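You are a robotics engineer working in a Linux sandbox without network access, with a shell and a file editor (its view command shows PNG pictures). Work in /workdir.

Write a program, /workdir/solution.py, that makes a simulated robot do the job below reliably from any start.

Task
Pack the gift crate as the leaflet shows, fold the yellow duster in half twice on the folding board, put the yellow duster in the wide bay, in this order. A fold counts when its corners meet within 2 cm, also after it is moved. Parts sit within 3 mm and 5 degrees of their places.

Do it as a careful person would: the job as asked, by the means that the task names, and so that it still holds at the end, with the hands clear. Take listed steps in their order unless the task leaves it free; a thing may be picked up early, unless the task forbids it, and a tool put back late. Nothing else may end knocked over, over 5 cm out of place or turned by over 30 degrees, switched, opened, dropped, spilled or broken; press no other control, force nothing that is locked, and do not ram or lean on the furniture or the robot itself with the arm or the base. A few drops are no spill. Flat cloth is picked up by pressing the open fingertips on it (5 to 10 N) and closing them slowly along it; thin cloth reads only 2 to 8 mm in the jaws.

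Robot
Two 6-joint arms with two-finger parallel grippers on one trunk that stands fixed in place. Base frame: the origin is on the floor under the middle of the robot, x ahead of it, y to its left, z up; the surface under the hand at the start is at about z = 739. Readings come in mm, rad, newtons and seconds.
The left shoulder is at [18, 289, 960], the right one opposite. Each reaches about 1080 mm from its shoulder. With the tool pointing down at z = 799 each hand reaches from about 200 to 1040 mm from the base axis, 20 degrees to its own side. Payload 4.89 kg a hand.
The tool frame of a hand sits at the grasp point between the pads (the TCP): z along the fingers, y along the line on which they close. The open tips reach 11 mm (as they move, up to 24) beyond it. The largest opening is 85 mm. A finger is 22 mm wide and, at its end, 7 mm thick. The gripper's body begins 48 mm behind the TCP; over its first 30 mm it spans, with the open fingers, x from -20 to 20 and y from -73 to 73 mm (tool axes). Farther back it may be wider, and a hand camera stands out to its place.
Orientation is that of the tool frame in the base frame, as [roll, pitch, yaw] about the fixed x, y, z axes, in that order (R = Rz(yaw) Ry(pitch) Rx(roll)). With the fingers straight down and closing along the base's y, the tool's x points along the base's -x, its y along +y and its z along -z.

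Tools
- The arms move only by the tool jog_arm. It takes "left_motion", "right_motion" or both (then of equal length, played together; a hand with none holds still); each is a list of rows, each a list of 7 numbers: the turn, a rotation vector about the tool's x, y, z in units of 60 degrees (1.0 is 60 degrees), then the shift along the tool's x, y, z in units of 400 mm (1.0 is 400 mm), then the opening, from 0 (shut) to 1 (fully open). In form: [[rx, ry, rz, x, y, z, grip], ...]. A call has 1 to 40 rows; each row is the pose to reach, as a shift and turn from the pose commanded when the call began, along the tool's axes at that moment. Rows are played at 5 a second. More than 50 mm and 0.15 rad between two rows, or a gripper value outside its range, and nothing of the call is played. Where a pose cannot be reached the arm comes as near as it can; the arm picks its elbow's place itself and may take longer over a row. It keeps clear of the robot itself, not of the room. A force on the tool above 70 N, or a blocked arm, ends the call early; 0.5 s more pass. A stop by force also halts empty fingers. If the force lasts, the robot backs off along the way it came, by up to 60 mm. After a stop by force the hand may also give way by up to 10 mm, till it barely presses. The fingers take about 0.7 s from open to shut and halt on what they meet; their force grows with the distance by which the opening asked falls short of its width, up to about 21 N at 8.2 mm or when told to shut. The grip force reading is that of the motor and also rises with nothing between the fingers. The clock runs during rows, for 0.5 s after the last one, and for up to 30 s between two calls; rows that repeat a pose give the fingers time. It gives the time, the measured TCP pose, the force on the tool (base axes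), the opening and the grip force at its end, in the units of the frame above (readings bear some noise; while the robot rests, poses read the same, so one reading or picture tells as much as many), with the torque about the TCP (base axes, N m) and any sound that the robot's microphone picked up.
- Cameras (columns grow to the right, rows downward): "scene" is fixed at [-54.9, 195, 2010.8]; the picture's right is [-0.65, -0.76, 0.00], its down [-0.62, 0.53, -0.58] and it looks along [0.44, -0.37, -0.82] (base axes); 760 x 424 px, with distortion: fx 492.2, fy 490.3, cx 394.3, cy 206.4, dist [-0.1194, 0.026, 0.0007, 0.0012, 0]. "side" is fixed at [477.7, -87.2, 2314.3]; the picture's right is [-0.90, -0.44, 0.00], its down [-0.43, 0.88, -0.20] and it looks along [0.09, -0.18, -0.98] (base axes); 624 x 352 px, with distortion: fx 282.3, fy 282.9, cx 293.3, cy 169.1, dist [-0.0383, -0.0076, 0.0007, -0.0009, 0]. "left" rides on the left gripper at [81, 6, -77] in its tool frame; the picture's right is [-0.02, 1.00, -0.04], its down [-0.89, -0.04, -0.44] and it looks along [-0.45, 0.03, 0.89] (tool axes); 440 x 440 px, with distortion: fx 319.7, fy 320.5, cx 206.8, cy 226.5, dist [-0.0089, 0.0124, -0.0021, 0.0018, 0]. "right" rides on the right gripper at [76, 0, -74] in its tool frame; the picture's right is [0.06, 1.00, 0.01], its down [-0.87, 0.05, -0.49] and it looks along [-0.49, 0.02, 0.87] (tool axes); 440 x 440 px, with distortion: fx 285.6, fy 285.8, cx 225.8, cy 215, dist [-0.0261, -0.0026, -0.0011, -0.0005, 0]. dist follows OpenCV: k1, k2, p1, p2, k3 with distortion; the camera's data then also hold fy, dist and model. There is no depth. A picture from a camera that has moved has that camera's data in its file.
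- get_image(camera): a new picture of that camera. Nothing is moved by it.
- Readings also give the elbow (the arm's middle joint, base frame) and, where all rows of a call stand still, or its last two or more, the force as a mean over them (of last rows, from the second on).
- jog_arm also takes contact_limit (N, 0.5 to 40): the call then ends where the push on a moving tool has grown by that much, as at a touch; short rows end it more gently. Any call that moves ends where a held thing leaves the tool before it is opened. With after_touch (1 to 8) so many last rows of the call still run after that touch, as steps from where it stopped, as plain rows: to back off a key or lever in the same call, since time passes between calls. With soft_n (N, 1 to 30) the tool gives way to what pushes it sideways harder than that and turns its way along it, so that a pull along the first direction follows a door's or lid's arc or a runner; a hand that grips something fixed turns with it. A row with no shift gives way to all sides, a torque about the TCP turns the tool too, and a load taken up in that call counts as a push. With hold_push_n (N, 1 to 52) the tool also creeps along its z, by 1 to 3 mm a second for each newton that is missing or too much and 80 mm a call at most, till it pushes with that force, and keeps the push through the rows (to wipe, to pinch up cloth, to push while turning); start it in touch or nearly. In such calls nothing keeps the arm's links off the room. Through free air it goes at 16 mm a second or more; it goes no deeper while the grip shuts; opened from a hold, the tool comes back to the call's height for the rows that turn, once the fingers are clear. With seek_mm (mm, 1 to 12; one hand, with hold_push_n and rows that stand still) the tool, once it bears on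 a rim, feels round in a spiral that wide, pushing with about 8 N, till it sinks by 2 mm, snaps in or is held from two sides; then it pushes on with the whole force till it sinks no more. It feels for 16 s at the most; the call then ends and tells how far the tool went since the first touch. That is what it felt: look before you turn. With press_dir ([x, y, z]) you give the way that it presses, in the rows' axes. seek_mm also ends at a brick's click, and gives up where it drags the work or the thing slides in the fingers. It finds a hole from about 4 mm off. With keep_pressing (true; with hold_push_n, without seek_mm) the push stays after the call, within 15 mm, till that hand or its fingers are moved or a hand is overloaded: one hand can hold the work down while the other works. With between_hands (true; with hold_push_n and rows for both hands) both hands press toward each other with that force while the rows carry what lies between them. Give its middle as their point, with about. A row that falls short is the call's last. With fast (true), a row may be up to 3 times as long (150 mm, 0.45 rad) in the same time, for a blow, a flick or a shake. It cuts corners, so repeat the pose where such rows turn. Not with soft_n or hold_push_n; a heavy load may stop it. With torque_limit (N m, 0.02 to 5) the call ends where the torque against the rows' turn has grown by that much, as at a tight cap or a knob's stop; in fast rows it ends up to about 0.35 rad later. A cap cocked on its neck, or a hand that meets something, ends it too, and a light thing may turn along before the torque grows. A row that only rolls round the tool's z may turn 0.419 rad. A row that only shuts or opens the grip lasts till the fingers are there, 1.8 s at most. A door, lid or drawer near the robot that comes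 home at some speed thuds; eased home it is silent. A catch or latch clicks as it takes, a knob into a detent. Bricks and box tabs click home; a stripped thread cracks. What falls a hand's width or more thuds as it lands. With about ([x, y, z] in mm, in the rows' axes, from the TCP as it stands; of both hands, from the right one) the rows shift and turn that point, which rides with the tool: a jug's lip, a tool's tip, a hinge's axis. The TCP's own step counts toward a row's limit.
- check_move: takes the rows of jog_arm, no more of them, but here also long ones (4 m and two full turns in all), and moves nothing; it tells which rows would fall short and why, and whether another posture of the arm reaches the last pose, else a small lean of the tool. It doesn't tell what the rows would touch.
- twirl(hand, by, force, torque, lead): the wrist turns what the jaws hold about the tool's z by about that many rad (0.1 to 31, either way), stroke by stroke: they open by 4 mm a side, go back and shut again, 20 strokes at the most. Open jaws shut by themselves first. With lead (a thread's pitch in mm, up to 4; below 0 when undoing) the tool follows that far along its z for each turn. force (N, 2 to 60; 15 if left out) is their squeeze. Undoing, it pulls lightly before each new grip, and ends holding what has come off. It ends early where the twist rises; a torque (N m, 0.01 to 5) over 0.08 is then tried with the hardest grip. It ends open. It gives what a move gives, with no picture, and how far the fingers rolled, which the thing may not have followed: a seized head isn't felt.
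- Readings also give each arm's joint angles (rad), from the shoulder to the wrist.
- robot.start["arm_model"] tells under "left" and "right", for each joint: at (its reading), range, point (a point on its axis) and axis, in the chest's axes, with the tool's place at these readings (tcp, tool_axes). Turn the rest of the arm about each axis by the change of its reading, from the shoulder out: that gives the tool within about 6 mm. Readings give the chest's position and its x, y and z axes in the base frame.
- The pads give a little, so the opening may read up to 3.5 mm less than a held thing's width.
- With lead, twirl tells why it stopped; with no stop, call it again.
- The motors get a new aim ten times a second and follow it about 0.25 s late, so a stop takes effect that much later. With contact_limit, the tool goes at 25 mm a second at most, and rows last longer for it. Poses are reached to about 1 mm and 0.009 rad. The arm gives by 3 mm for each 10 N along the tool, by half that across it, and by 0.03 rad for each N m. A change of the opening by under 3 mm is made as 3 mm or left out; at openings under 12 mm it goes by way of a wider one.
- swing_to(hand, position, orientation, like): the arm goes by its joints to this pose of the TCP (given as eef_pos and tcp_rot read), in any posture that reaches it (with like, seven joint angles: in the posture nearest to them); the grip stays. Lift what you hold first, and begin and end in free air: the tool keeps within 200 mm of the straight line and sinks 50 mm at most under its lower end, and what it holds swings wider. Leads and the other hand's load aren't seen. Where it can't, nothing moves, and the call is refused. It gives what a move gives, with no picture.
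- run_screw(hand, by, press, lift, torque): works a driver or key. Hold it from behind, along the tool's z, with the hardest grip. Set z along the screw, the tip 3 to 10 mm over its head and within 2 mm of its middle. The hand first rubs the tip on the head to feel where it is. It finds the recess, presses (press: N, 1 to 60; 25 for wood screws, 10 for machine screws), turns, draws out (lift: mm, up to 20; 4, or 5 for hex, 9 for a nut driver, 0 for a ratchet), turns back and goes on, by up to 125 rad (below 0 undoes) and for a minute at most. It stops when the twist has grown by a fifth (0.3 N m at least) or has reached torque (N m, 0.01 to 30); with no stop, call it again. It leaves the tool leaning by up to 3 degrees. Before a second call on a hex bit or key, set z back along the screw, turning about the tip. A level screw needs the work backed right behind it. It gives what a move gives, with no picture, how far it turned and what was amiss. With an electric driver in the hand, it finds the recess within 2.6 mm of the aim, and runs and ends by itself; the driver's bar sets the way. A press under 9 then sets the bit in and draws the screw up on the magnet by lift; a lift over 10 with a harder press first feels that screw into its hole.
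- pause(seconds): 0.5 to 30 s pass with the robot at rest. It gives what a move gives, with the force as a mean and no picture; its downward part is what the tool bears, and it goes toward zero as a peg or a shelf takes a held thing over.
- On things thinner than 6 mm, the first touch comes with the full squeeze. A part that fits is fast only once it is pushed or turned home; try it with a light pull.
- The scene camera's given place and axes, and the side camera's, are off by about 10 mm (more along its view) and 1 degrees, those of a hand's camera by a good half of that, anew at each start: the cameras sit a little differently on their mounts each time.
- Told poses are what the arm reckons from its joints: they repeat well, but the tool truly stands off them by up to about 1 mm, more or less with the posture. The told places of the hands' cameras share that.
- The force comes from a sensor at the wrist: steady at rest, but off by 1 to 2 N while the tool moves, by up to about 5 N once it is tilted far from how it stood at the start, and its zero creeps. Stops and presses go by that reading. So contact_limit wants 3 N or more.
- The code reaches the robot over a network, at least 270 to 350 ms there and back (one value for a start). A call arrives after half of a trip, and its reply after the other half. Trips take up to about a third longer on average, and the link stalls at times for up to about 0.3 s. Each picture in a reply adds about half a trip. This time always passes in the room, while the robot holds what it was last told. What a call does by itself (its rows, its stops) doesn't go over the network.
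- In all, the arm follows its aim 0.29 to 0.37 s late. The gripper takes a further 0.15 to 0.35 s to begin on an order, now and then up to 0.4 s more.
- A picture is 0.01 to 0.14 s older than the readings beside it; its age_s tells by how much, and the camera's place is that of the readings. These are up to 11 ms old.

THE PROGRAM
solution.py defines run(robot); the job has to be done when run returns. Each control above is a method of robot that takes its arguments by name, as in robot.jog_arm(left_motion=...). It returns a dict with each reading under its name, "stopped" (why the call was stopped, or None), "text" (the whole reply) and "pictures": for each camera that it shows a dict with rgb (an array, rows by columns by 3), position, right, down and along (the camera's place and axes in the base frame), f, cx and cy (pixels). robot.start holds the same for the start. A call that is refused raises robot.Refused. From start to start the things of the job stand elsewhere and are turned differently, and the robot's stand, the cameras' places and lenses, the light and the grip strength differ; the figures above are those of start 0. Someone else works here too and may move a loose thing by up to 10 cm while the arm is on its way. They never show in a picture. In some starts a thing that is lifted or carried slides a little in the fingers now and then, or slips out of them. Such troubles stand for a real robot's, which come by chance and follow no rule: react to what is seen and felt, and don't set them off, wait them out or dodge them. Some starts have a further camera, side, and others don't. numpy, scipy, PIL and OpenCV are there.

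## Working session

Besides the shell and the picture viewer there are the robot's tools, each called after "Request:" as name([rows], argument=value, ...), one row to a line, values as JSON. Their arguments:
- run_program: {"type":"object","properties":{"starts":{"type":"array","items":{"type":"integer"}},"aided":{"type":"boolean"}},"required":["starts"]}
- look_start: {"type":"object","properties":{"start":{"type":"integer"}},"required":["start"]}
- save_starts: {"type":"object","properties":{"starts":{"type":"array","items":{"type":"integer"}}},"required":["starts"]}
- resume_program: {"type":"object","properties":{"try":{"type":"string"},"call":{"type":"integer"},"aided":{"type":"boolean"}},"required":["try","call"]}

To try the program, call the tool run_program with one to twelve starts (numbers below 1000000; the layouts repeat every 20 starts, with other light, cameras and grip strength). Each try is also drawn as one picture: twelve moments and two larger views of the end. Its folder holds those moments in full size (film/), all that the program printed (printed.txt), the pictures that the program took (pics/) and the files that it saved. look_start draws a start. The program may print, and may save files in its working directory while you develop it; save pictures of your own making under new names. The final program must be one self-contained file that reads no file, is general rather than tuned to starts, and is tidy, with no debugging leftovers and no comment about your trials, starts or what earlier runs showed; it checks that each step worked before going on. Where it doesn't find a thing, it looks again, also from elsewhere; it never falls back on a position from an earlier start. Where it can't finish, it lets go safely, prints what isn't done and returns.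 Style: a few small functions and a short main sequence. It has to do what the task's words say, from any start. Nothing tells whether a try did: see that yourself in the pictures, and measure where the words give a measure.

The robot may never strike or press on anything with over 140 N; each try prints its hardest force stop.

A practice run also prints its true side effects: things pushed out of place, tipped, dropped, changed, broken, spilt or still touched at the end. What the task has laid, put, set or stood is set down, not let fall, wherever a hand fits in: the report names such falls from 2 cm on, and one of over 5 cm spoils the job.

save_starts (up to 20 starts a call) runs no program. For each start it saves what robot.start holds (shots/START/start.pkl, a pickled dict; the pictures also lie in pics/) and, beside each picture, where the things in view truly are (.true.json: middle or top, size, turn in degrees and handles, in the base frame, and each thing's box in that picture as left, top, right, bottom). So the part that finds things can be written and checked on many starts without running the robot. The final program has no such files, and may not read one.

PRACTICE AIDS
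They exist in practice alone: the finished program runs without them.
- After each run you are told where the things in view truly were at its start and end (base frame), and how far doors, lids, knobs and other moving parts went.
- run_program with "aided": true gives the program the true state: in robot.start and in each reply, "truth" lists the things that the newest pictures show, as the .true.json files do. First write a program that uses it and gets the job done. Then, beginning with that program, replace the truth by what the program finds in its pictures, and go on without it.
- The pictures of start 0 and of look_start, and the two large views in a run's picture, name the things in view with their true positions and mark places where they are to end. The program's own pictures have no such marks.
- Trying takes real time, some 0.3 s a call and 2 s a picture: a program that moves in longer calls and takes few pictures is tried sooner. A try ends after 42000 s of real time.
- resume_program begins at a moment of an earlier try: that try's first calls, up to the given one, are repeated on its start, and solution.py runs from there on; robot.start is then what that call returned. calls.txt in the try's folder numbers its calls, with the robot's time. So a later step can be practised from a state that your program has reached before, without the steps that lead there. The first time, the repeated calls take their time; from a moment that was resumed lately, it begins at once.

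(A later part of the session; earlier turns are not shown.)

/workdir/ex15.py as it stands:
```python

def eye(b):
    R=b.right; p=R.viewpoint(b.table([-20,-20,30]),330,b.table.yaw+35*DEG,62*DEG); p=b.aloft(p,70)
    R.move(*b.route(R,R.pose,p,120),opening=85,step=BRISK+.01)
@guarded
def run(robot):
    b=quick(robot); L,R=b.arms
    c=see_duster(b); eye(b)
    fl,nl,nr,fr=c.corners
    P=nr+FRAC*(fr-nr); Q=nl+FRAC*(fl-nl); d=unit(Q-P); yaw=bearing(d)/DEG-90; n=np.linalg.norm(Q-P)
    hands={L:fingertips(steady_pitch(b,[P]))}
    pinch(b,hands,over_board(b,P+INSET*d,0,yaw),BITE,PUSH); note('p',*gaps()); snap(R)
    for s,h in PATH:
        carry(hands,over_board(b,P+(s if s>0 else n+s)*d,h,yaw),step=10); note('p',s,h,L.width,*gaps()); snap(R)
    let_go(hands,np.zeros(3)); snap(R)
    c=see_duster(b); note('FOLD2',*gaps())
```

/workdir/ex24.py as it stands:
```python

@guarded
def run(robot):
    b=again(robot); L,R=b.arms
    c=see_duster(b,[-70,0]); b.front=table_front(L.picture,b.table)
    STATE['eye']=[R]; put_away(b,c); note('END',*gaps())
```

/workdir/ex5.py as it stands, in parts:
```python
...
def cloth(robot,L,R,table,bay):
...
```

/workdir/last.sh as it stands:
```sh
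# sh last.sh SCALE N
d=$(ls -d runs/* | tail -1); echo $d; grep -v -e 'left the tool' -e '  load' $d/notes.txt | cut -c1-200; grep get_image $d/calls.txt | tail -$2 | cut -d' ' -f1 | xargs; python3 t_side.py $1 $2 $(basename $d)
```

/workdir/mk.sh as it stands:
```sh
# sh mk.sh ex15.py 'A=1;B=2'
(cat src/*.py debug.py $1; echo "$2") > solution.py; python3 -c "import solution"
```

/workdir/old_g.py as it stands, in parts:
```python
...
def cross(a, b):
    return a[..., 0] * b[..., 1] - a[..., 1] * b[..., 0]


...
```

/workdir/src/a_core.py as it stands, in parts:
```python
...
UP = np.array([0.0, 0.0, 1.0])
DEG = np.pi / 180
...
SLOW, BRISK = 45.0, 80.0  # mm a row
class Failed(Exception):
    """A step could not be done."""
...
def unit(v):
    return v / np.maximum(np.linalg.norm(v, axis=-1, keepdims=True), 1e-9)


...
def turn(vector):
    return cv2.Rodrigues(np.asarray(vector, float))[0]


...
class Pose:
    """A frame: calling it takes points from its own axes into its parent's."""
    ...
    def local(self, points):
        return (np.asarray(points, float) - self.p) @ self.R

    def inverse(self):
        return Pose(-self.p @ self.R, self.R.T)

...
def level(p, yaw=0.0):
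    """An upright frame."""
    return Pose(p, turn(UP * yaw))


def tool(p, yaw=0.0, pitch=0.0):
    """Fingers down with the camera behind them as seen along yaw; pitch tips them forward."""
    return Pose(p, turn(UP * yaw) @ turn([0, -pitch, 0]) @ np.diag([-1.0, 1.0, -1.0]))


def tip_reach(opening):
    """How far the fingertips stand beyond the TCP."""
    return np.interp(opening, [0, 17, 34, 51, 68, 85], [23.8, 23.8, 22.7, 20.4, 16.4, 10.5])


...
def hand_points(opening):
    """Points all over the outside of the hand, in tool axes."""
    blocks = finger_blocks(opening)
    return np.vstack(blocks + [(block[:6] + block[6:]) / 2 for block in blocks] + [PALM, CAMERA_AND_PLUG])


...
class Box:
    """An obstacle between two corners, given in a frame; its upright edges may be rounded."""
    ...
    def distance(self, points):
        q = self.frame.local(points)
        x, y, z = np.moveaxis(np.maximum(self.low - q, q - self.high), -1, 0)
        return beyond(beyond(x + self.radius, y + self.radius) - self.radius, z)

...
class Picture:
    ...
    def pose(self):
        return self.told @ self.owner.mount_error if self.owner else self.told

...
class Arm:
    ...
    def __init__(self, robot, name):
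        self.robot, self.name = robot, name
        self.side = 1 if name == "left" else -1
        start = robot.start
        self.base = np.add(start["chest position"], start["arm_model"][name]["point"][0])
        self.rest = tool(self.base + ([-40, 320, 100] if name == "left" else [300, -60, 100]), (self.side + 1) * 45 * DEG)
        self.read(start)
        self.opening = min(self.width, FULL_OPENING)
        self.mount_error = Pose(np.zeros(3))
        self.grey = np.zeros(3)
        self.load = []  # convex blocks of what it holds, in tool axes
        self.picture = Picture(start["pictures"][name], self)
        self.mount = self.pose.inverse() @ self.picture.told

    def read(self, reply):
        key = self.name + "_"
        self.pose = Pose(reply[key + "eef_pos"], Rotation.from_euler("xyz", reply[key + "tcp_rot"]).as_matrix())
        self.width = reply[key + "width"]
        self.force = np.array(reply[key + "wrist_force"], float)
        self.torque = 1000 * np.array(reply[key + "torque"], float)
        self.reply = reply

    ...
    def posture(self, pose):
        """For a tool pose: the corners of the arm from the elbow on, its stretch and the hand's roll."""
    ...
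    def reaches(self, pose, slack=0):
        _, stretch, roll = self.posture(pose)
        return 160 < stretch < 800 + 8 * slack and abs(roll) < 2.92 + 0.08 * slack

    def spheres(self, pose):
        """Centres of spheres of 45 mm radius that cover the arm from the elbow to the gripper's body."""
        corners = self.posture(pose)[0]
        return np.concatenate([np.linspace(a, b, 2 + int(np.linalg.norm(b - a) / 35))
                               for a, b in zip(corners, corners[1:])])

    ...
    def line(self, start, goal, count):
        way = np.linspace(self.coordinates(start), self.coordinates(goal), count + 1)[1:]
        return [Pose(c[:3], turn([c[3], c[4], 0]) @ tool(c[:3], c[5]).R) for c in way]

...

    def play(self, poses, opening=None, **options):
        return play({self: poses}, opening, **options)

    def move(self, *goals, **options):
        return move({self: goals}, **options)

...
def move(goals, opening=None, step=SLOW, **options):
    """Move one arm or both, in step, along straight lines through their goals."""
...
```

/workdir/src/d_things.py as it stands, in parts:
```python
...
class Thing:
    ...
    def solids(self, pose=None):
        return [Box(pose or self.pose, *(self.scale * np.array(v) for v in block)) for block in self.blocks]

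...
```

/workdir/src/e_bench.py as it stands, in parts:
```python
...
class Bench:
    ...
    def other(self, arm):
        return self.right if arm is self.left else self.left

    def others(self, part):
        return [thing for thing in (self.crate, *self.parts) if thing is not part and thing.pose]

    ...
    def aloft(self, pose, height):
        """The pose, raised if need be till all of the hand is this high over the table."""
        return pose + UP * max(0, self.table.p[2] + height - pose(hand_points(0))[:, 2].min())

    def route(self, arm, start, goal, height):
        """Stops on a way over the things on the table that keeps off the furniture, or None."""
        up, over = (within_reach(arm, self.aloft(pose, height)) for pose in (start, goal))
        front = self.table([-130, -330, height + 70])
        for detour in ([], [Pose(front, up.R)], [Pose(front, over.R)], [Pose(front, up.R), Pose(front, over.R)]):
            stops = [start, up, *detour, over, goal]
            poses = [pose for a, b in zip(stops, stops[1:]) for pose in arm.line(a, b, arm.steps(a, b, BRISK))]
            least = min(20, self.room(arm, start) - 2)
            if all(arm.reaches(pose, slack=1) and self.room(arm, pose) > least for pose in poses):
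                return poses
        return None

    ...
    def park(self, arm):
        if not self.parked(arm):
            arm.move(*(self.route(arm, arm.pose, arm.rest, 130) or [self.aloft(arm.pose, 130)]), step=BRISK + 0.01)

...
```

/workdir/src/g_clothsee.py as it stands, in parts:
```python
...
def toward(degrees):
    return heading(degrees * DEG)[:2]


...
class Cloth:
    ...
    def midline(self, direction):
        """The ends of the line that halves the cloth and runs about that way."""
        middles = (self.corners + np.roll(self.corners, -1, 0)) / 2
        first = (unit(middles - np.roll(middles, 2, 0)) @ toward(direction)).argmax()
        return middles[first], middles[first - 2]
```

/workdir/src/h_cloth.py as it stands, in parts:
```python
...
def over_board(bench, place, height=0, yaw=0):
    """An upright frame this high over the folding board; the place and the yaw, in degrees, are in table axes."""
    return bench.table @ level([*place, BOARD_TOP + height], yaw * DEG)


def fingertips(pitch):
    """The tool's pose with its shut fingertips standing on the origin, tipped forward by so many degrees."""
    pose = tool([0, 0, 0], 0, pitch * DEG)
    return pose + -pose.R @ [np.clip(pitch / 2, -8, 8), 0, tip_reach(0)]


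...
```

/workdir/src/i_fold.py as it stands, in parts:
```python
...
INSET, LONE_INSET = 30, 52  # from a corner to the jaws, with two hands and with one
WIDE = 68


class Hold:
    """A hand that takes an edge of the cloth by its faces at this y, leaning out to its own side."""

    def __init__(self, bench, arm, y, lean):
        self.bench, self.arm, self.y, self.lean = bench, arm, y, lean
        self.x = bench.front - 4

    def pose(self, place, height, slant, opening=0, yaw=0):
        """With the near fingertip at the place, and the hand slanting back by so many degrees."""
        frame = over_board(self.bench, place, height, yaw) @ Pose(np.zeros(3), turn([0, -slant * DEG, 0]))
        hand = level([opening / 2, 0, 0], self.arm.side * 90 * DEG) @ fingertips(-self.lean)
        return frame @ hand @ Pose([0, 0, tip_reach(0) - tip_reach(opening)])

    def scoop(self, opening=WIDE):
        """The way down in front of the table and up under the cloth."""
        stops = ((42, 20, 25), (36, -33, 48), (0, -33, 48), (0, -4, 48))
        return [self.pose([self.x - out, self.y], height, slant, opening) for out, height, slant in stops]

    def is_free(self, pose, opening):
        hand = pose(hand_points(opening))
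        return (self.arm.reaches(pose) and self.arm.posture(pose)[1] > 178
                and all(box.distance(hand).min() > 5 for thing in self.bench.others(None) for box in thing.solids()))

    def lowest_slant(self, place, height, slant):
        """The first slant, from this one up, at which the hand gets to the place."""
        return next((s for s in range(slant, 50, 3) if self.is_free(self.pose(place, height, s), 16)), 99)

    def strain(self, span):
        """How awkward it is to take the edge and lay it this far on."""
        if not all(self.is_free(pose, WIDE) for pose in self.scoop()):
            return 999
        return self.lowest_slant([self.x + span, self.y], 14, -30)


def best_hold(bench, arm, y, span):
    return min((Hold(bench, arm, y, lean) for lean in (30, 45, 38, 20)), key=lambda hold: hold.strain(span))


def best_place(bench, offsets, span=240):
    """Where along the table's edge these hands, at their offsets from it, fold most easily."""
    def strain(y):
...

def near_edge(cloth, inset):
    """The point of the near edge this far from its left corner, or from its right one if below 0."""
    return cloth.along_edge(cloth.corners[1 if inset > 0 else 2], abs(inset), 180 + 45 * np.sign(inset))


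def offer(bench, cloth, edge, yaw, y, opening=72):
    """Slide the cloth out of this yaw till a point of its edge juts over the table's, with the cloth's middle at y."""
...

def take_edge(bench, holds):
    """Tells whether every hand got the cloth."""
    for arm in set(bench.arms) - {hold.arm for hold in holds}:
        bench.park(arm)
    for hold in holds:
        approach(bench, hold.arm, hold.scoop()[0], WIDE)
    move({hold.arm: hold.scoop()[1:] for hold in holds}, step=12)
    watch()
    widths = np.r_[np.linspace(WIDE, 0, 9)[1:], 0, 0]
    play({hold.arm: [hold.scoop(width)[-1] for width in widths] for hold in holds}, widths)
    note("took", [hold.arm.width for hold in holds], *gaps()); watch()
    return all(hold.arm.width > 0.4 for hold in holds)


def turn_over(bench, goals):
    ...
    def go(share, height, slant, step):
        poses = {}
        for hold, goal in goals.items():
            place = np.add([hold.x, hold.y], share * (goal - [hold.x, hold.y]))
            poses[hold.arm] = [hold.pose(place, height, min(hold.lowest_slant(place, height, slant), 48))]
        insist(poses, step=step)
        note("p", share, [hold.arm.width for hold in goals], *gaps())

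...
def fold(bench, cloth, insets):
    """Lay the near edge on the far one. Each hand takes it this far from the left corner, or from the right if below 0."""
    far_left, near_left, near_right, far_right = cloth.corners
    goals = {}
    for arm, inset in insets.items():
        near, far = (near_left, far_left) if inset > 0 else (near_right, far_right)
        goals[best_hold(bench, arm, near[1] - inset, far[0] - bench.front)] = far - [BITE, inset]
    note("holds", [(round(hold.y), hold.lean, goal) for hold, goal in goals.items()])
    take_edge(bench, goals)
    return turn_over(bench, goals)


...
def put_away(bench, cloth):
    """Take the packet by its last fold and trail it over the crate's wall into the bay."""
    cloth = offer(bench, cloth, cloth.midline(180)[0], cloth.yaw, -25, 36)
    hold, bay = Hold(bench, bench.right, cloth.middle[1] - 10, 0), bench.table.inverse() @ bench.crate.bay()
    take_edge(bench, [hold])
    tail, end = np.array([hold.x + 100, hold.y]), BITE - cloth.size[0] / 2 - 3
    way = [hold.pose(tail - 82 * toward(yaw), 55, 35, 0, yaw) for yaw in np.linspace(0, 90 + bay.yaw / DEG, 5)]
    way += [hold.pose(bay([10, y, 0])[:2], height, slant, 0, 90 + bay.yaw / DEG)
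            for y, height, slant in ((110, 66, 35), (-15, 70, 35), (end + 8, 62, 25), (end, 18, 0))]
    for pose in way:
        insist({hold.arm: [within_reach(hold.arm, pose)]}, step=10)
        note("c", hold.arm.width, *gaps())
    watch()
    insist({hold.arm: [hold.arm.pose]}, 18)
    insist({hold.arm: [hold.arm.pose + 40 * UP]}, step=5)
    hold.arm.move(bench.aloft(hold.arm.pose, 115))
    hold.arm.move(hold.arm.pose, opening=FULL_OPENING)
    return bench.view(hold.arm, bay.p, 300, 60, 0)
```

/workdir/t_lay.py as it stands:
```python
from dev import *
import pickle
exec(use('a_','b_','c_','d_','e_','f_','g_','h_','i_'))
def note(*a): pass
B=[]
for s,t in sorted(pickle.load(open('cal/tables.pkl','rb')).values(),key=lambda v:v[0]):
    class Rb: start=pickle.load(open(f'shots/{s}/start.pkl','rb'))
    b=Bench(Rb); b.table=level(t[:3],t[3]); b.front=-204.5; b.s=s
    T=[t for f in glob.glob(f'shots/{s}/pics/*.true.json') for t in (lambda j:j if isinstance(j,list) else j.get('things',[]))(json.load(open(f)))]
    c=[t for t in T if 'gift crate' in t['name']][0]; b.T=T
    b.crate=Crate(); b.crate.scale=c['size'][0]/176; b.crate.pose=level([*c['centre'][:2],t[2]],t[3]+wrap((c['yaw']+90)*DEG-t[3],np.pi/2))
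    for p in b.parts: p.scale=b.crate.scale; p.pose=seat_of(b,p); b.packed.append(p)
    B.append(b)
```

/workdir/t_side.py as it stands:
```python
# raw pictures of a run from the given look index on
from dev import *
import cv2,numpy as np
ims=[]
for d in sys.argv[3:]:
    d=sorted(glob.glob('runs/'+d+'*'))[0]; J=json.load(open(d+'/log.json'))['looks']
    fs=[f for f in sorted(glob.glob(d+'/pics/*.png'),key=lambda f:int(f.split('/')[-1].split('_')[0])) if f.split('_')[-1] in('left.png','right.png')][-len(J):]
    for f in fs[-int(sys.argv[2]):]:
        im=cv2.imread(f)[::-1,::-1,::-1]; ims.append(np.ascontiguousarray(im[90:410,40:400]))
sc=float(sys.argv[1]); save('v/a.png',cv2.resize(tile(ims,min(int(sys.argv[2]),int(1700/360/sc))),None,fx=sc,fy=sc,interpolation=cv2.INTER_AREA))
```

View /workdir/v/a.png

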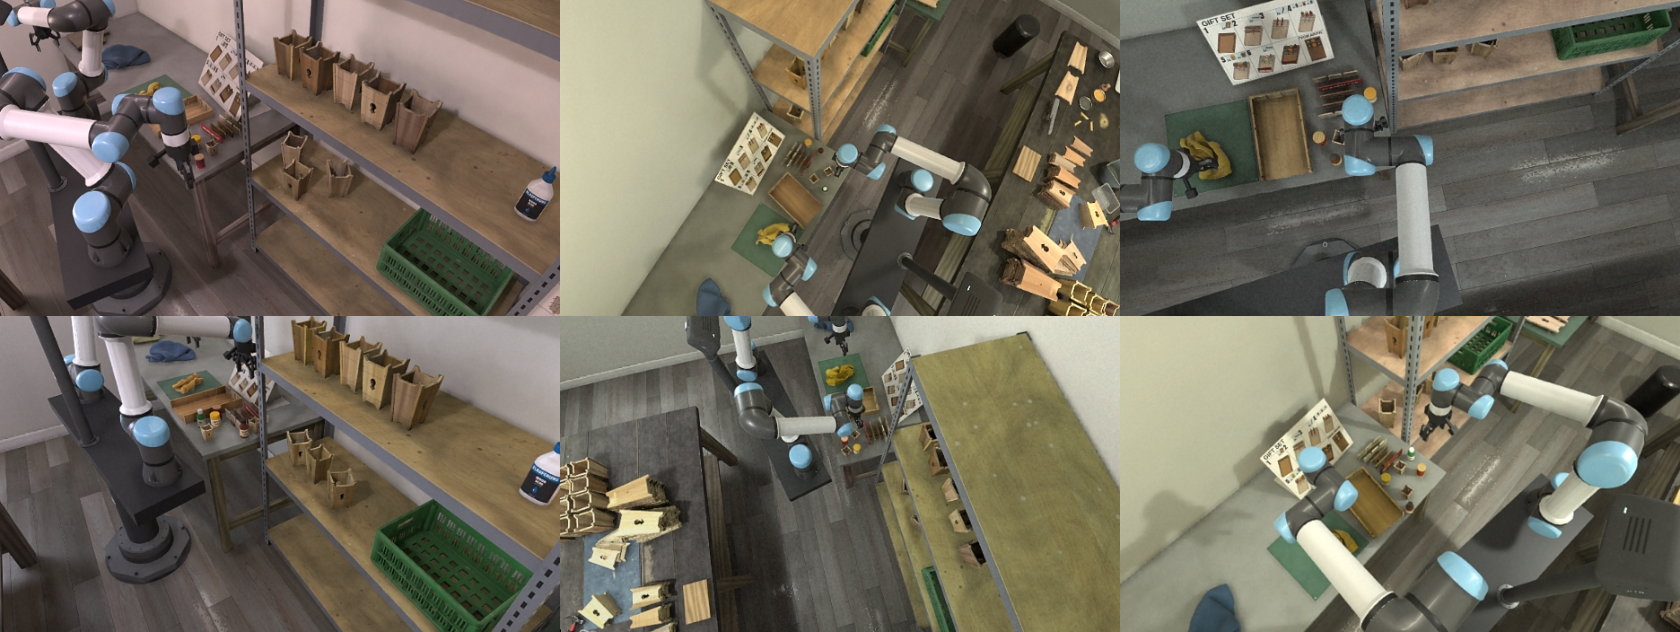

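```bash
cd /workdir
sed -n '33p;45p' runs/058*/texts.txt | cut -c1-400; cat runs/048*/notes.txt | cut -d' ' -f2- | sed -n '3,4p;17,19p'
cat > t_fitb.py <<'E'
from t_lay import *
import re
rows=[l.split()[2:] for l in open(glob.glob('runs/058*/notes.txt')[0])]; D=[]
for b,l in zip(B,rows):
    l=[x for x in l if x!='|']; L,R=b.arms
    for (lean,y),r in zip(itertools.product((0,15,30,45),(-90,-60,-30,0)),l):
        h=Hold(b,R,y,lean); S=[h.pose([h.x-o,y],z,s,68) for o,z,s in((42,20,25),(36,-33,48),(0,-33,48),(0,-4,48))]; P=[R.rest,b.aloft(S[0],115)]+S+[h.pose([-160,y],48,20)]
        Q=[p for a,c in zip(P,P[1:]) for p in R.line(a,c,5)]; n=int(r[1:]) if r!='.' else 31
        for i,p in enumerate(Q[:n]): D.append((r[0] if i==n-1 else '.',R.spheres(p),b.s,lean,y,i,p))
lab=np.array([d[0] for d in D]); m=max(len(d[1]) for d in D); S=np.array([np.vstack([d[1]]+[d[1][-1:]]*(m-len(d[1]))) for d in D])
res=[]
for X in range(120,220,5):
  for Z in range(770,830,5):
    d=Box(Pose([0,0,0]),[-300,-550,700],[X,550,Z]).distance(S).min(1); res.append((d[lab=='B'].max()-d[lab=='.'].min(),X,Z,d[lab=='B'].max(),d[lab=='.'].min()))
print(np.round(sorted(res)[:6],1))
c=L.posture(L.rest)[0]; left=np.cross(UP,unit((c[1]-L.base)*[1,1,0])); print(c.round(),left)
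for off in(0,100,138,170,200):
    o=np.vstack([np.linspace(L.base-160*UP,L.base+20*UP,7),np.linspace(L.base,L.base-off*left,6),np.linspace(L.base-138*left,c[0]-138*left,12)])
    d=np.linalg.norm(S[:,:,None]-o,axis=-1).min((1,2)); print(off,np.percentile(d[lab=='A'],[0,50,100]).round(),np.percentile(d[lab=='.'],[0,.2,1]).round())
E
python3 t_fitb.py
```

```text
right hand would fall short: row 5, 6, 7, 8, 9, 10, 11, 12, 13, 14, 15, 16, 17, 18, 19, 20, 21, 22, 23, 24, 25, 26, 27, 28, 29, 30 (row 5: the arm would meet the other arm; short by 74.0 mm and 0.122 rad; no clear posture reaches the last pose from here; it does with the tool turned by [-0.052, 0.262, 0.0] rad about the base axes)
right hand would fall short: row 12, 13, 14, 15, 16, 17, 18, 19, 20, 21, 22, 23, 24, 25, 26 (row 12: the arm would meet the robot's body; short by 10.0 mm and 0.087 rad; another posture of the arm reaches the last pose)
 2 218.   258.   300.   341.   | 288.   327.   368.   409.   |
 3 155B8  196.   238.   279.   | 230.   269.   309.   350.   |
16 102B9  130B10 162.   195.   | 188.   215.   245.   278.   |
17 148.   170.   197.   227.   | 231.   256.   283.   312.   |
18 126B9  163B10 203.   242.   | 206.   241.   279.   317.   |
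[[ 12.3 180.  820.   28.9  16.6]
 [ 12.5 175.  815.   35.8  23.4]
 [ 12.6 170.  810.   42.9  30.2]
 [ 12.7 175.  810.   39.9  27.2]
 [ 12.8 180.  825.   25.   12.2]
 [ 12.9 175.  820.   32.1  19.2]]
[[ 163.  252. 1338.]
 [ -42.  585. 1302.]
 [ -54.  577. 1302.]
 [  72.  655. 1302.]
 [  80.  642. 1302.]
 [  20.  740. 1302.]
 [  20.  740. 1317.]
 [  20.  740. 1175.]] [-0.85 -0.53  0.  ]
0 [ 26.  81. 169.] [ 96. 110. 136.]
100 [ 26.  81. 169.] [ 96. 110. 136.]
138 [ 26.  81. 169.] [ 96. 110. 136.]
170 [ 26.  81. 169.] [ 96. 110. 136.]
200 [ 26.  81. 169.] [ 96. 110. 136.]
```

```bash
cd /workdir && sed -i 's/\[-40, 320, 100\] if name/[20, 520, 60] if name/' src/a_core.py
python3 - <<'E'
s=open('src/i_fold.py').read()
a=s.index('class Hold'); b=s.index('def near_edge')
s=s[:a]+'''class Hold:
    """A hand that takes an edge of the cloth by its faces at this y; it leans out to its own side and slants back."""

    def __init__(self, bench, arm, y, lean, slant):
        self.bench, self.arm, self.lean, self.slant = bench, arm, lean, slant
        self.place = np.array([bench.front - 4, y])

    def pose(self, place, height, slant, opening=0, yaw=0):
        """With the near fingertip at the place; the angles are in degrees."""
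        frame = over_board(self.bench, place, height, yaw) @ Pose(np.zeros(3), turn([0, -slant * DEG, 0]))
        hand = level([opening / 2, 0, 0], self.arm.side * 90 * DEG) @ fingertips(-self.lean)
        return frame @ hand @ Pose([0, 0, tip_reach(0) - tip_reach(opening)])

    def scoop(self, opening=WIDE):
        """The way down in front of the table and up under the cloth."""
        low, slant = max(-33, 11 - WIDE * np.sin(self.slant * DEG)), self.slant
        stops = ((26, 20, 25), (24, -28, min(slant, 38)), ((48 - slant) / 5, low, slant), (0, -4, slant))
        return [self.pose(self.place - [out, 0], height, slant, opening) for out, height, slant in stops]

    def is_free(self, pose, opening):
        arm, hand = self.arm, pose(hand_points(opening))
        shoulder = Box(Pose(self.bench.other(arm).base), [-130, -130, -160], [130, 130, 40], 130)
        return (arm.reaches(pose) and arm.posture(pose)[1] > 178
                and all(box.distance(arm.spheres(pose)).min() > 30 for box in (TRUNK, shoulder))
                and all(box.distance(hand).min() > 5 for thing in self.bench.others(None) for box in thing.solids()))

    def lowest_slant(self, place, height, slant):
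        """The first slant, from this one up, at which the hand gets to the place."""
        return next((s for s in range(slant, 50, 5) if self.is_free(self.pose(place, height, s), 16)), 99)

    def strain(self):
        """How awkward it is to take the edge and lay it on the far one."""
        if not all(self.is_free(pose, WIDE) for pose in self.scoop()):
            return 999
        return self.lowest_slant(self.place + [245, 0], 14, -30) + 1.5 * (48 - self.slant)


def best_hold(bench, arm, y):
    holds = (Hold(bench, arm, y, lean, slant) for lean in (30, 45, 15, 0) for slant in (48, 40, 32))
    return min(holds, key=Hold.strain)


def best_place(bench, offsets):
    """Where along the table's edge these hands, at their offsets from it, fold most easily, and the strain there."""
    ys = np.arange(-70, 151, 10)
    strains = [sum(best_hold(bench, arm, y + offset).strain() for arm, offset in offsets.items()) for y in ys]
    return min(zip(ndimage.maximum_filter1d(strains, 3) + np.abs(ys - 15) / 3, ys))


'''+s[b:]
s=s.replace("WIDE = 68\n","WIDE = 72  # the jaws' opening as they go round the edge\nTRUNK = Box(Pose([0, 0, 0]), [-300, -530, 700], [180, 530, 820])\n")
s=s.replace("np.add([hold.x, hold.y], share * (goal - [hold.x, hold.y]))","hold.place + share * (goal - hold.place)").replace("near[1] - inset, far[0] - bench.front)","near[1] - inset)").replace("(round(hold.y), hold.lean, goal)","(round(hold.place[1]), hold.lean, hold.slant, goal)")
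open('src/i_fold.py','w').write(s)
E
cat > t_e3.py <<'E'
from t_lay import *
f=lambda b,o:(lambda s,y:(int(s),int(y),[(lambda h:(h.lean,h.slant,int(h.strain()-1.5*(48-h.slant))))(best_hold(b,a,y+d)) for a,d in o.items()]))(*best_place(b,o))
for b in B:
    L,R=b.arms; t=time.time()
    c=[''.join('x.'[all(h.is_free(p,WIDE) for p in h.scoop())] for h in (Hold(b,R,y,l,s) for l,s in((0,40),(0,32),(15,32),(25,32),(15,24)))) for y in(-80,-50)]
    print(b.s,f(b,{L:100,R:-100}),f(b,{R:-15}),f(b,{L:-15}),*c,round(time.time()-t,1))
E
python3 t_e3.py
```

```text
0 (-58, 10, [(30, 48, -30), (30, 48, -30)]) (-28, 10, [(45, 48, -30)]) (-28, 10, [(30, 48, -30)]) ..... ..... 6.3
1 (-58, 10, [(30, 48, -30), (30, 48, -30)]) (-28, 10, [(30, 48, -30)]) (-28, 10, [(30, 48, -30)]) ..... ..... 6.7
2 (-9, 10, [(45, 48, -30), (30, 32, -5)]) (45, -20, [(30, 32, 10)]) (1, 110, [(45, 48, -30)]) xxx.. xxx.x 1.9
3 (-24, 50, [(45, 48, -30), (30, 32, -30)]) (9, 0, [(30, 32, -20)]) (1000, 10, [(30, 48, 999)]) x.... xx... 2.0
4 (-55, 30, [(45, 48, -30), (45, 48, -30)]) (-28, 10, [(45, 48, -30)]) (10, -70, [(0, 40, -30)]) ..... ..... 3.8
5 (-28, 10, [(45, 48, -30), (30, 48, -5)]) (11, -20, [(45, 48, 0)]) (1, 110, [(45, 48, -30)]) ..... x.... 3.9
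6 (-58, 10, [(45, 48, -30), (30, 48, -30)]) (-28, 10, [(30, 48, -30)]) (-16, 10, [(0, 40, -30)]) ..... ..... 5.0
7 (-58, 10, [(30, 48, -30), (30, 48, -30)]) (-28, 10, [(30, 48, -30)]) (-28, 10, [(30, 48, -30)]) ..... ..... 6.6
8 (-31, 40, [(45, 48, -30), (45, 48, -10)]) (8, -40, [(45, 48, -10)]) (15, 150, [(45, 48, -30)]) ..... xx... 3.2
9 (-20, 30, [(45, 48, -30), (30, 48, 5)]) (20, -30, [(45, 48, 5)]) (11, 140, [(45, 48, -30)]) ..... ..... 4.2
10 (-53, 10, [(45, 48, -30), (0, 48, -25)]) (-18, 50, [(45, 48, -30)]) (-5, 90, [(45, 48, -30)]) ..... ..... 3.4
11 (-55, 30, [(45, 48, -30), (0, 48, -30)]) (-28, 10, [(0, 48, -30)]) (-16, 10, [(0, 40, -30)]) ..... ..... 3.4
12 (-43, 10, [(45, 48, -30), (45, 48, -20)]) (10, -60, [(45, 48, -15)]) (-5, 90, [(45, 48, -30)]) ..... ..... 4.3
13 (-3, 10, [(45, 48, -30), (45, 48, 20)]) (53, -70, [(45, 48, 20)]) (-18, 50, [(45, 48, -30)]) ..... ..... 4.7
14 (-53, 10, [(45, 48, -30), (45, 48, -25)]) (1, -20, [(45, 48, -10)]) (-5, 90, [(45, 48, -30)]) ..... ..... 4.7
15 (-58, 20, [(45, 48, -30), (30, 48, -30)]) (-28, 10, [(30, 48, -30)]) (-13, 0, [(0, 40, -30)]) ..... ..... 4.8
16 (-23, 110, [(45, 48, -30), (0, 48, -30)]) (-28, 10, [(0, 48, -30)]) (-13, 0, [(0, 40, -30)]) ..... ..... 2.9
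17 (-51, 40, [(45, 48, -30), (30, 48, -30)]) (-28, 10, [(30, 48, -30)]) (-28, 10, [(30, 48, -30)]) ..... ..... 5.5
18 (-23, 80, [(45, 48, -30), (45, 48, -15)]) (-10, 0, [(45, 48, -15)]) (1000, 10, [(30, 48, 999)]) ..... ..... 3.9
19 (-58, 10, [(45, 48, -30), (30, 48, -30)]) (-28, 10, [(45, 48, -30)]) (-28, 10, [(15, 48, -30)]) ..... ..... 5.8
```

```bash
cd /workdir && python3 - <<'E'
s=open('src/i_fold.py').read()
s=s.replace('''        if not all(self.is_free(pose, WIDE) for pose in self.scoop()):
            return 999
''','''        if not self.can_scoop():
            return 999
''').replace('''    def lowest_slant(''','''    def can_scoop(self):
        return all(self.is_free(pose, WIDE) for pose in self.scoop())

    def lowest_slant(''')
s=s.replace('''    cloth = offer(bench, cloth, cloth.midline(180)[0], cloth.yaw, -25, 36)
    hold, bay = Hold(bench, bench.right, cloth.middle[1] - 10, 0), bench.table.inverse() @ bench.crate.bay()
''','''    holds = (Hold(bench, bench.right, y, lean, slant) for lean in (0, 12, 25) for y in (0, -30, -60) for slant in (40, 32))
    hold, bay = next(filter(Hold.can_scoop, holds)), bench.table.inverse() @ bench.crate.bay()
    note("carry", hold.place, hold.lean, hold.slant)
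    cloth = offer(bench, cloth, cloth.midline(180)[0], cloth.yaw, hold.place[1] + 10, 36)
''').replace("np.array([hold.x + 100, hold.y])","hold.place + [90, 0]").replace("tail - 82 * toward(yaw), 55, 35","tail - 72 * toward(yaw), 70, 32")
open('src/i_fold.py','w').write(s)
E
sh mk.sh ex24.py ''
```

```text
(no output)
```

Request:
resume_program(try="056_start53", call=483, aided=true)

```text
start 53: the program ran to its end; ended at 942 s after 17 calls; force stops 0; side effects: none; picture: runs/059_start53/film.png
truly, at the start (base frame, mm): long pale divider middle [829.0, 63.0, 772.0], turned -77.0 degrees; short dark divider middle [761.0, 48.0, 772.0], turned -77.0 degrees; long pale divider middle [727.0, 40.0, 772.0], turned 103.0 degrees; short dark divider middle [795.0, 55.0, 772.0], turned -77.0 degrees; name board middle [863.0, 71.0, 772.0], turned 103.0 degrees; feed bottle middle [584.0, -3.0, 792.0], turned 75.0 degrees; twine spool middle [658.0, -40.0, 780.0], turned 153.0 degrees; oil bottle middle [597.0, -100.0, 792.0], turned 27.0 degrees; seedling pot middle [533.0, -33.0, 779.0], turned -76.0 degrees; wax jar middle [559.0, 80.0, 779.0], turned -110.0 degrees; seedling pot middle [660.0, 96.0, 779.0], turned 20.0 degrees; yellow duster middle [571.0, 527.0, 769.0], its own corners [[622.0, 634.0, 770.0], [665.0, 566.0, 757.0], [501.0, 420.0, 753.0], [473.0, 575.0, 753.0]], 37% lying open; folding board top [583.0, 531.0, 752.0], turned -77.0 degrees; wide bay top [562.0, 227.0, 753.0], turned -79.0 degrees; gift crate middle [621.0, 238.0, 771.0], turned -79.0 degrees
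truly, at the end (base frame, mm): long pale divider middle [652.0, 244.0, 773.0], turned -79.0 degrees; short dark divider middle [710.0, 226.0, 773.0], turned 11.0 degrees; long pale divider middle [710.0, 255.0, 773.0], turned 101.0 degrees; short dark divider middle [700.0, 282.0, 773.0], turned 11.0 degrees; name board middle [477.0, 213.0, 773.0], turned 101.0 degrees; feed bottle middle [728.0, 317.0, 798.0], turned 99.0 degrees; twine spool middle [740.0, 260.0, 786.0], turned -177.0 degrees; oil bottle middle [750.0, 205.0, 798.0], turned 56.0 degrees; seedling pot middle [670.0, 306.0, 785.0], turned 10.0 degrees; wax jar middle [681.0, 249.0, 785.0], turned -145.0 degrees; seedling pot middle [691.0, 195.0, 785.0], turned 11.0 degrees; yellow duster middle [435.0, 469.0, 753.0], its own corners [[503.0, 422.0, 759.0], [508.0, 426.0, 754.0], [508.0, 428.0, 753.0], [507.0, 425.0, 753.0]], 26% lying open; folding board top [583.0, 531.0, 752.0], turned -77.0 degrees; wide bay top [562.0, 227.0, 753.0], turned -79.0 degrees; gift crate middle [621.0, 238.0, 771.0], turned -79.0 degrees
```

```bash
cd /workdir && sh last.sh 0.75 6
```

```text
runs/059_start53
914   see 0.26 [136. 137.] 1.082 0 [132 131 128 129]
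914 carry [-208.5  -30. ] 0 40
914 edge [-87.78  67.05] 0
934   see 0.26 [129. 133.] 1.109 2 [121 128 120 124]
942 !! right the arm fell short [-0.36 -0.4  84.85] move approach
942 >> right hand OOR: row 14 (row 14: the arm would meet the other arm; short by 42.0 mm and 0.0 rad)
942 CRASH [('run', 1668), ('put_away', 1542), ('take_edge', 1462), ('approach', 1305)] Failed('the right hand does not get to the duster')
476 480 483 484 488 498
```

View /workdir/v/a.png

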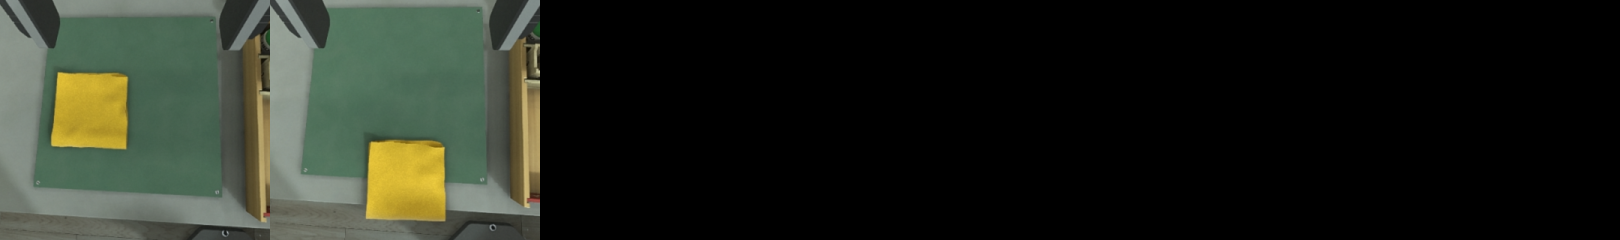

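```bash
cd /workdir && head -1 runs/058*/texts.txt; python3 - <<'E'
s=open('src/a_core.py').read()
import re
s=re.sub(r"self.rest = tool\(.*\n","self.rest = tool(self.base + [300, self.side * 60, 100])\n",s)
s=s.replace('''    def play(self, poses, opening=None, **options):''','''    def can_follow(self, poses):
        """Whether the arm keeps clear of the rest of the robot on this way."""
        rows = self.rows(poses, [self.opening] * len(poses))
        return "fall short" not in self.robot.check_move(**{self.name + "_motion": rows[-40:]})["text"]

    def play(self, poses, opening=None, **options):''')
open('src/a_core.py','w').write(s)
s=open('src/e_bench.py').read()
s=s.replace('''        for detour in (''','''        round_shoulder = [tool(arm.base + [280, 400, 100], 60 * DEG)] * int(min(start.p[0], goal.p[0]) < arm.base[0])
        for detour in (''').replace("[start, up, *detour, over, goal]","[start, up, *round_shoulder, *detour, over, goal]")
open('src/e_bench.py','w').write(s)
s=open('src/i_fold.py').read()
s=s.replace('''def best_hold(bench, arm, y):
    holds = (Hold(bench, arm, y, lean, slant) for lean in (30, 45, 15, 0) for slant in (48, 40, 32))
    return min(holds, key=Hold.strain)
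''','''def holds_at(bench, arm, y, leans=(30, 45, 15, 0)):
    return [Hold(bench, arm, y, lean, slant) for lean in leans for slant in (48, 40, 32)]


def reach_out(bench, holds):
    """Bring the hand to the table's edge for the first of these holds that the arm can manage."""
    for hold in filter(Hold.can_scoop, holds):
        arm, stops = hold.arm, hold.scoop()
        way = bench.route(arm, arm.pose, stops[0], 115)
        if way and arm.can_follow(way + [pose for a, b in zip(stops, stops[1:]) for pose in arm.line(a, b, 3)]):
            arm.move(*way, opening=WIDE, step=BRISK + 0.01)
            note("hold", arm.name, round(hold.place[1]), hold.lean, hold.slant)
            return hold
    raise Failed("no hand gets at the duster's edge")


def make_room(bench, arms):
    """An arm that is not needed goes aside; the left one far enough back to turn its shoulder out of the way."""
    bench.left.rest = tool(bench.table([-790, bench.table.local(bench.left.base)[1] + 400, 300]), 120 * DEG)
    for arm in set(bench.arms) - set(arms):
        bench.park(arm)
''')
s=s.replace("sum(best_hold(bench, arm, y + offset).strain() for arm, offset in offsets.items()) for y in ys]","sum(min(map(Hold.strain, holds_at(bench, arm, y + off))) for arm, off in offsets.items()) for y in ys]")
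a=s.index("    for arm in set(bench.arms) - {hold"); b=s.index("    move({hold.arm: hold.scoop()[1:]")
s=s[:a]+s[b:]
s=s.replace("def take_edge(bench, holds)","def take_edge(holds)").replace("take_edge(bench, ","take_edge(")
s=s.replace("    goals = {}\n","    goals = {}\n    make_room(bench, insets)\n").replace("goals[best_hold(bench, arm, near[1] - inset)]","goals[reach_out(bench, sorted(holds_at(bench, arm, near[1] - inset), key=Hold.strain))]")
s=re.sub(r'    note\("holds".*\n','',s)
a=s.index("    holds = (Hold(bench, bench.right"); b=s.index("    take_edge([hold])")
s=s[:a]+'''    cloth = offer(bench, cloth, cloth.midline(180)[0], cloth.yaw, -35, 36)
    make_room(bench, [bench.right])
    hold = reach_out(bench, holds_at(bench, bench.right, cloth.middle[1] - 10, leans=(0, 12, 25)))
    bay = bench.table.inverse() @ bench.crate.bay()
'''+s[b:]
open('src/i_fold.py','w').write(s)
E
sh mk.sh ex24.py ''
```

```text
every row is in reach
```

Request:
resume_program(try="056_start53", call=483, aided=true)

```text
start 53: the program ran to its end; ended at 981 s after 38 calls; force stops 0; side effects: none; picture: runs/060_start53/film.png
truly, at the start (base frame, mm): long pale divider middle [829.0, 63.0, 772.0], turned -77.0 degrees; short dark divider middle [761.0, 48.0, 772.0], turned -77.0 degrees; long pale divider middle [727.0, 40.0, 772.0], turned 103.0 degrees; short dark divider middle [795.0, 55.0, 772.0], turned -77.0 degrees; name board middle [863.0, 71.0, 772.0], turned 103.0 degrees; feed bottle middle [584.0, -3.0, 792.0], turned 75.0 degrees; twine spool middle [658.0, -40.0, 780.0], turned 153.0 degrees; oil bottle middle [597.0, -100.0, 792.0], turned 27.0 degrees; seedling pot middle [533.0, -33.0, 779.0], turned -76.0 degrees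; wax jar middle [559.0, 80.0, 779.0], turned -110.0 degrees; seedling pot middle [660.0, 96.0, 779.0], turned 20.0 degrees; yellow duster middle [571.0, 527.0, 769.0], its own corners [[622.0, 634.0, 770.0], [665.0, 566.0, 757.0], [501.0, 420.0, 753.0], [473.0, 575.0, 753.0]], 37% lying open; folding board top [583.0, 531.0, 752.0], turned -77.0 degrees; wide bay top [562.0, 227.0, 753.0], turned -79.0 degrees; gift crate middle [621.0, 238.0, 771.0], turned -79.0 degrees
truly, at the end (base frame, mm): long pale divider middle [652.0, 244.0, 773.0], turned -79.0 degrees; short dark divider middle [710.0, 226.0, 773.0], turned 11.0 degrees; long pale divider middle [710.0, 255.0, 773.0], turned 101.0 degrees; short dark divider middle [700.0, 282.0, 773.0], turned 11.0 degrees; name board middle [477.0, 213.0, 773.0], turned 101.0 degrees; feed bottle middle [728.0, 317.0, 798.0], turned 99.0 degrees; twine spool middle [740.0, 260.0, 786.0], turned -177.0 degrees; oil bottle middle [750.0, 205.0, 798.0], turned 56.0 degrees; seedling pot middle [670.0, 306.0, 785.0], turned 10.0 degrees; wax jar middle [681.0, 249.0, 785.0], turned -145.0 degrees; seedling pot middle [691.0, 195.0, 785.0], turned 11.0 degrees; yellow duster middle [576.0, 195.0, 762.0], its own corners [[630.0, 255.0, 761.0], [629.0, 253.0, 755.0], [628.0, 256.0, 755.0], [629.0, 257.0, 754.0]], 20% lying open; folding board top [583.0, 531.0, 752.0], turned -77.0 degrees; wide bay top [562.0, 227.0, 753.0], turned -79.0 degrees; gift crate middle [621.0, 238.0, 771.0], turned -79.0 degrees; leaflet middle [977.0, 222.0, 887.0], turned -72.0 degrees
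```

```bash
cd /workdir && sh last.sh 0.75 6
```

```text
runs/060_start53
914   see 0.26 [136. 137.] 1.084 0 [132 130 129 128]
914 edge [-88.17  67.39] 0
934   see 0.26 [131. 133.] 1.115 1 [122 128 121 123]
944 hold right -48 0 40
950 took [3.2] [8, 3, 3, 9, 11, 1] [[-111, -105, 12], [-105, -101, 7], [-103, -100, 6], [-104, -102, 6]]
953 c 3.2 [5, 2, 3, 7, 9, 2] [[-125, -106, 9], [-122, -102, 7], [-118, -101, 6], [-120, -103, 6]]
955 c 3.2 [7, 3, 3, 7, 10, 1] [[-114, -109, 10], [-111, -104, 7], [-108, -101, 6], [-110, -104, 6]]
956 c 3.2 [6, 2, 3, 7, 9, 1] [[-93, -105, 9], [-93, -99, 7], [-92, -96, 6], [-92, -98, 6]]
958 c 3.2 [6, 2, 3, 7, 9, 1] [[-75, -89, 10], [-76, -84, 7], [-77, -81, 6], [-76, -83, 6]]
960 c 3.2 [5, 2, 3, 6, 8, 1] [[-62, -70, 9], [-65, -66, 7], [-67, -63, 6], [-65, -65, 6]]
963 c 3.2 [6, 2, 2, 7, 9, 1] [[-17, -114, 9], [-21, -110, 7], [-22, -107, 6], [-21, -109, 6]]
966 c 3.2 [5, 1, 3, 7, 8, 3] [[-17, -246, 10], [-20, -242, 8], [-20, -239, 8], [-19, -239, 7]]
968 c 3.2 [5, 2, 3, 7, 8, 3] [[-16, -275, 11], [-18, -271, 8], [-19, -268, 8], [-17, -268, 7]]
970 c 2.9 [7, 1, 3, 8, 7, 3] [[-16, -280, 15], [-17, -281, 8], [-17, -277, 8], [-16, -278, 7]]
980 END [6, 1, 3, 7, 6, 4] [[-16, -279, 14], [-17, -281, 8], [-17, -277, 8], [-16, -277, 7]]
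488 498 503 505 515 521
```

View /workdir/v/a.png

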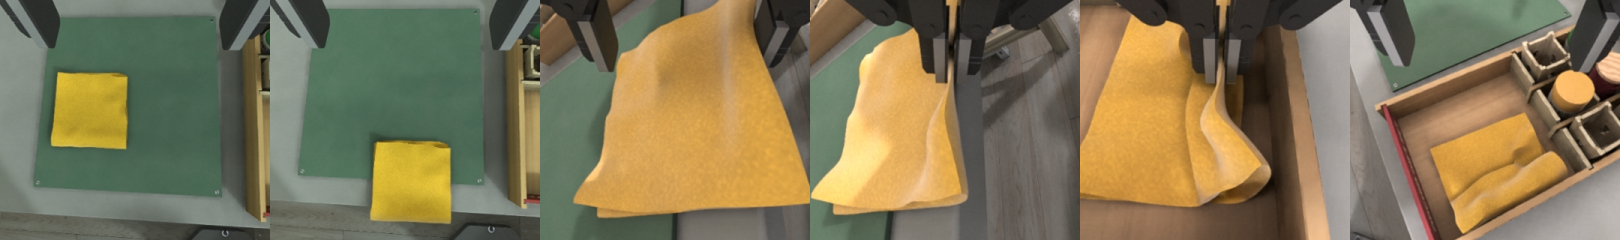

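```bash
cd /workdir
python3 - <<'E'
s=open('src/i_fold.py').read()
s=s.replace("bay([10, y, 0])","bay([5, y, 0])").replace("((110, 66, 35), (-15, 70, 35), (end + 8, 62, 25), (end, 18, 0))","((110, 64, 35), (55, 62, 35), (5, 44, 35), (-30, 29, 25), (end, 17, 3))")
open('src/i_fold.py','w').write(s)
E
grep -A28 'PLAN name' runs/046_start37/notes.txt | cut -c1-150 | head -48; echo; grep -A9 'PLAN seed' runs/046_start37/notes.txt | cut -c1-150 | head -24
```

```text
757 PLAN name board right 0
765 confirm 0.70 0.87 [-0.8 -0.4 -0. ] (0.4 -0.0 -0.5 y0 t0)
765 confirm 0.70 0.89 [ 0.  -0.1 -0. ] (0.3 0.1 -0.5 y0 t0)
775 grip None 4.8 (0.7 0.3 -0.8 y0 t0)
785 held 4.8 (1.1 0.6 -0.2 y0 t0)
785 crate 0.92 [-0.1 -0.1 -0.1] (0.7 -0.3 -0.5 y0 t0)
788 held 4.8 (1.0 0.1 -1.1 y1 t0)
788 crate 0.00 [-0.   0.3 -0.1] (0.7 -0.6 -0.4 y0 t0)
797 REFOUND crate (0.2 -0.5 -0.5 y0 t0)
802 held 4.8 (1.1 -0.6 -0.6 y-0 t0)
802 crate 0.98 [-0.3  0.  -0. ] (0.6 -0.5 -0.5 y0 t0)
804 held 4.8 (1.8 -0.7 -1.1 y-0 t0)
804 crate 0.00 [-0.   0.1 -0.1] (0.6 -0.6 -0.4 y0 t0)
814 REFOUND crate (0.4 -0.3 -0.5 y0 t0)
818 held 4.8 (1.1 0.0 -0.3 y0 t0)
818 crate 0.98 [-0.2  0.2 -0.1] (0.6 -0.6 -0.4 y1 t0)
821 held 4.8 (1.1 -0.2 -0.5 y-0 t0)
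821 crate 0.00 [-0.  -0.1 -0. ] (0.6 -0.5 -0.4 y0 t0)
830 REFOUND crate (0.5 -0.4 -0.4 y0 t0)
847 down 39.1
860 down 19.1
869 BLOCKED (1.3 -0.4 4.6 y0 t11)
892 PLAN name board right 0
899 confirm 0.65 0.69 [ 3.6  0.4 -0. ] (-0.9 0.2 -0.1 y0 t0)
899 confirm 0.62 0.75 [-0.1  0.1 -0. ] (-0.7 0.1 -0.1 y0 t0)
909 grip None 4.8 (-0.8 -0.1 -0.1 y0 t0)
916 held 4.8 (-0.8 0.1 -0.4 y0 t0)
916 crate 0.91 [ 0.6  0.  -0.1] (0.8 -0.2 -0.3 y0 t0)
918 held 4.8 (-1.4 -0.2 -0.1 y0 t0)
918 crate 0.00 [0.  0.3 0.1] (0.8 -0.5 -0.4 y0 t0)
928 REFOUND crate (0.7 -0.3 -0.3 y0 t0)
932 held 4.8 (-1.5 0.2 0.1 y-0 t0)
932 crate 0.98 [ 0.   0.1 -0. ] (0.7 -0.4 -0.3 y0 t0)
934 held 4.8 (-1.4 0.4 0.3 y-0 t0)
934 crate 0.00 [0.  0.1 0. ] (0.7 -0.5 -0.3 y0 t0)
944 REFOUND crate (0.7 -0.2 -0.3 y0 t0)
948 held 4.8 (-0.4 0.1 0.2 y0 t0)
948 crate 0.98 [-0. -0.  0.] (0.7 -0.1 -0.3 y0 t0)
951 held 4.8 (-0.7 0.4 -0.2 y0 t0)
951 crate 0.00 [-0.   0.2 -0. ] (0.7 -0.3 -0.3 y0 t0)
960 REFOUND crate (0.6 -0.3 -0.3 y0 t0)
977 down 39.5
992 down -0.0
992 down -0.0 (-0.7 -0.0 -0.0 y0 t0)
1013 crate 0.91 [ 0.5  0.2 -0.2] (0.1 -0.4 -0.1 y0 t0)
1013 SET name board (-0.7 -0.1 0.2 y0 t0)
1013 home 0.3
1013 PACKED

440 PLAN seedling pot right -20
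446 confirm 0.60 0.85 [-0.1  0.1  0. ] (0.3 -0.6 0.0 y-1 t0)
446 confirm 0.60 0.86 [0. 0. 0.] (0.3 -0.6 0.0 y-1 t0)
454 grip None 43.5 (0.4 -1.0 0.2 y-1 t0)
460 held 43.5 (-0.2 -0.5 0.3 y-1 t1)
460 crate 0.90 [-0.3  0.   0.1] (0.4 -0.5 -0.5 y0 t0)
462 held 43.5 (-0.1 -0.1 0.8 y-1 t0)
462 crate 0.86 [-0.6 -0.2  0. ] (0.6 -0.3 -0.5 y0 t0)
469 down -0.7 (-0.1 -1.3 1.1 y-1 t0)
478 crate 0.88 [-0.6  0.  -0. ] (0.7 -0.5 -0.4 y0 t0)
--
478 PLAN seedling pot right 20
484 confirm 0.55 0.86 [ 0.2  0.2 -0. ] (-0.5 0.1 0.0 y-1 t0)
484 confirm 0.58 0.86 [-0.1 -0.1  0. ] (-0.3 0.2 0.0 y-1 t0)
493 grip None 43.5 (-0.3 -0.1 0.3 y-1 t0)
499 held 43.5 (-0.4 0.2 0.4 y0 t0)
499 crate 0.96 [ 0.4 -0.3  0.1] (0.3 -0.2 -0.5 y0 t0)
502 held 43.5 (0.6 0.0 -0.1 y0 t0)
502 crate 0.97 [-0.  -0.3  0.1] (0.8 -0.3 -0.6 y0 t0)
508 down -0.2 (0.7 0.2 0.6 y0 t0)
517 crate 0.93 [ 0.2 -0.1  0.2] (0.5 -0.4 -0.6 y0 t0)
--
517 PLAN seedling pot right -20
523 confirm 0.76 0.91 [-3.8  3.1  0. ] (-0.6 0.0 0.5 y0 t0)
```

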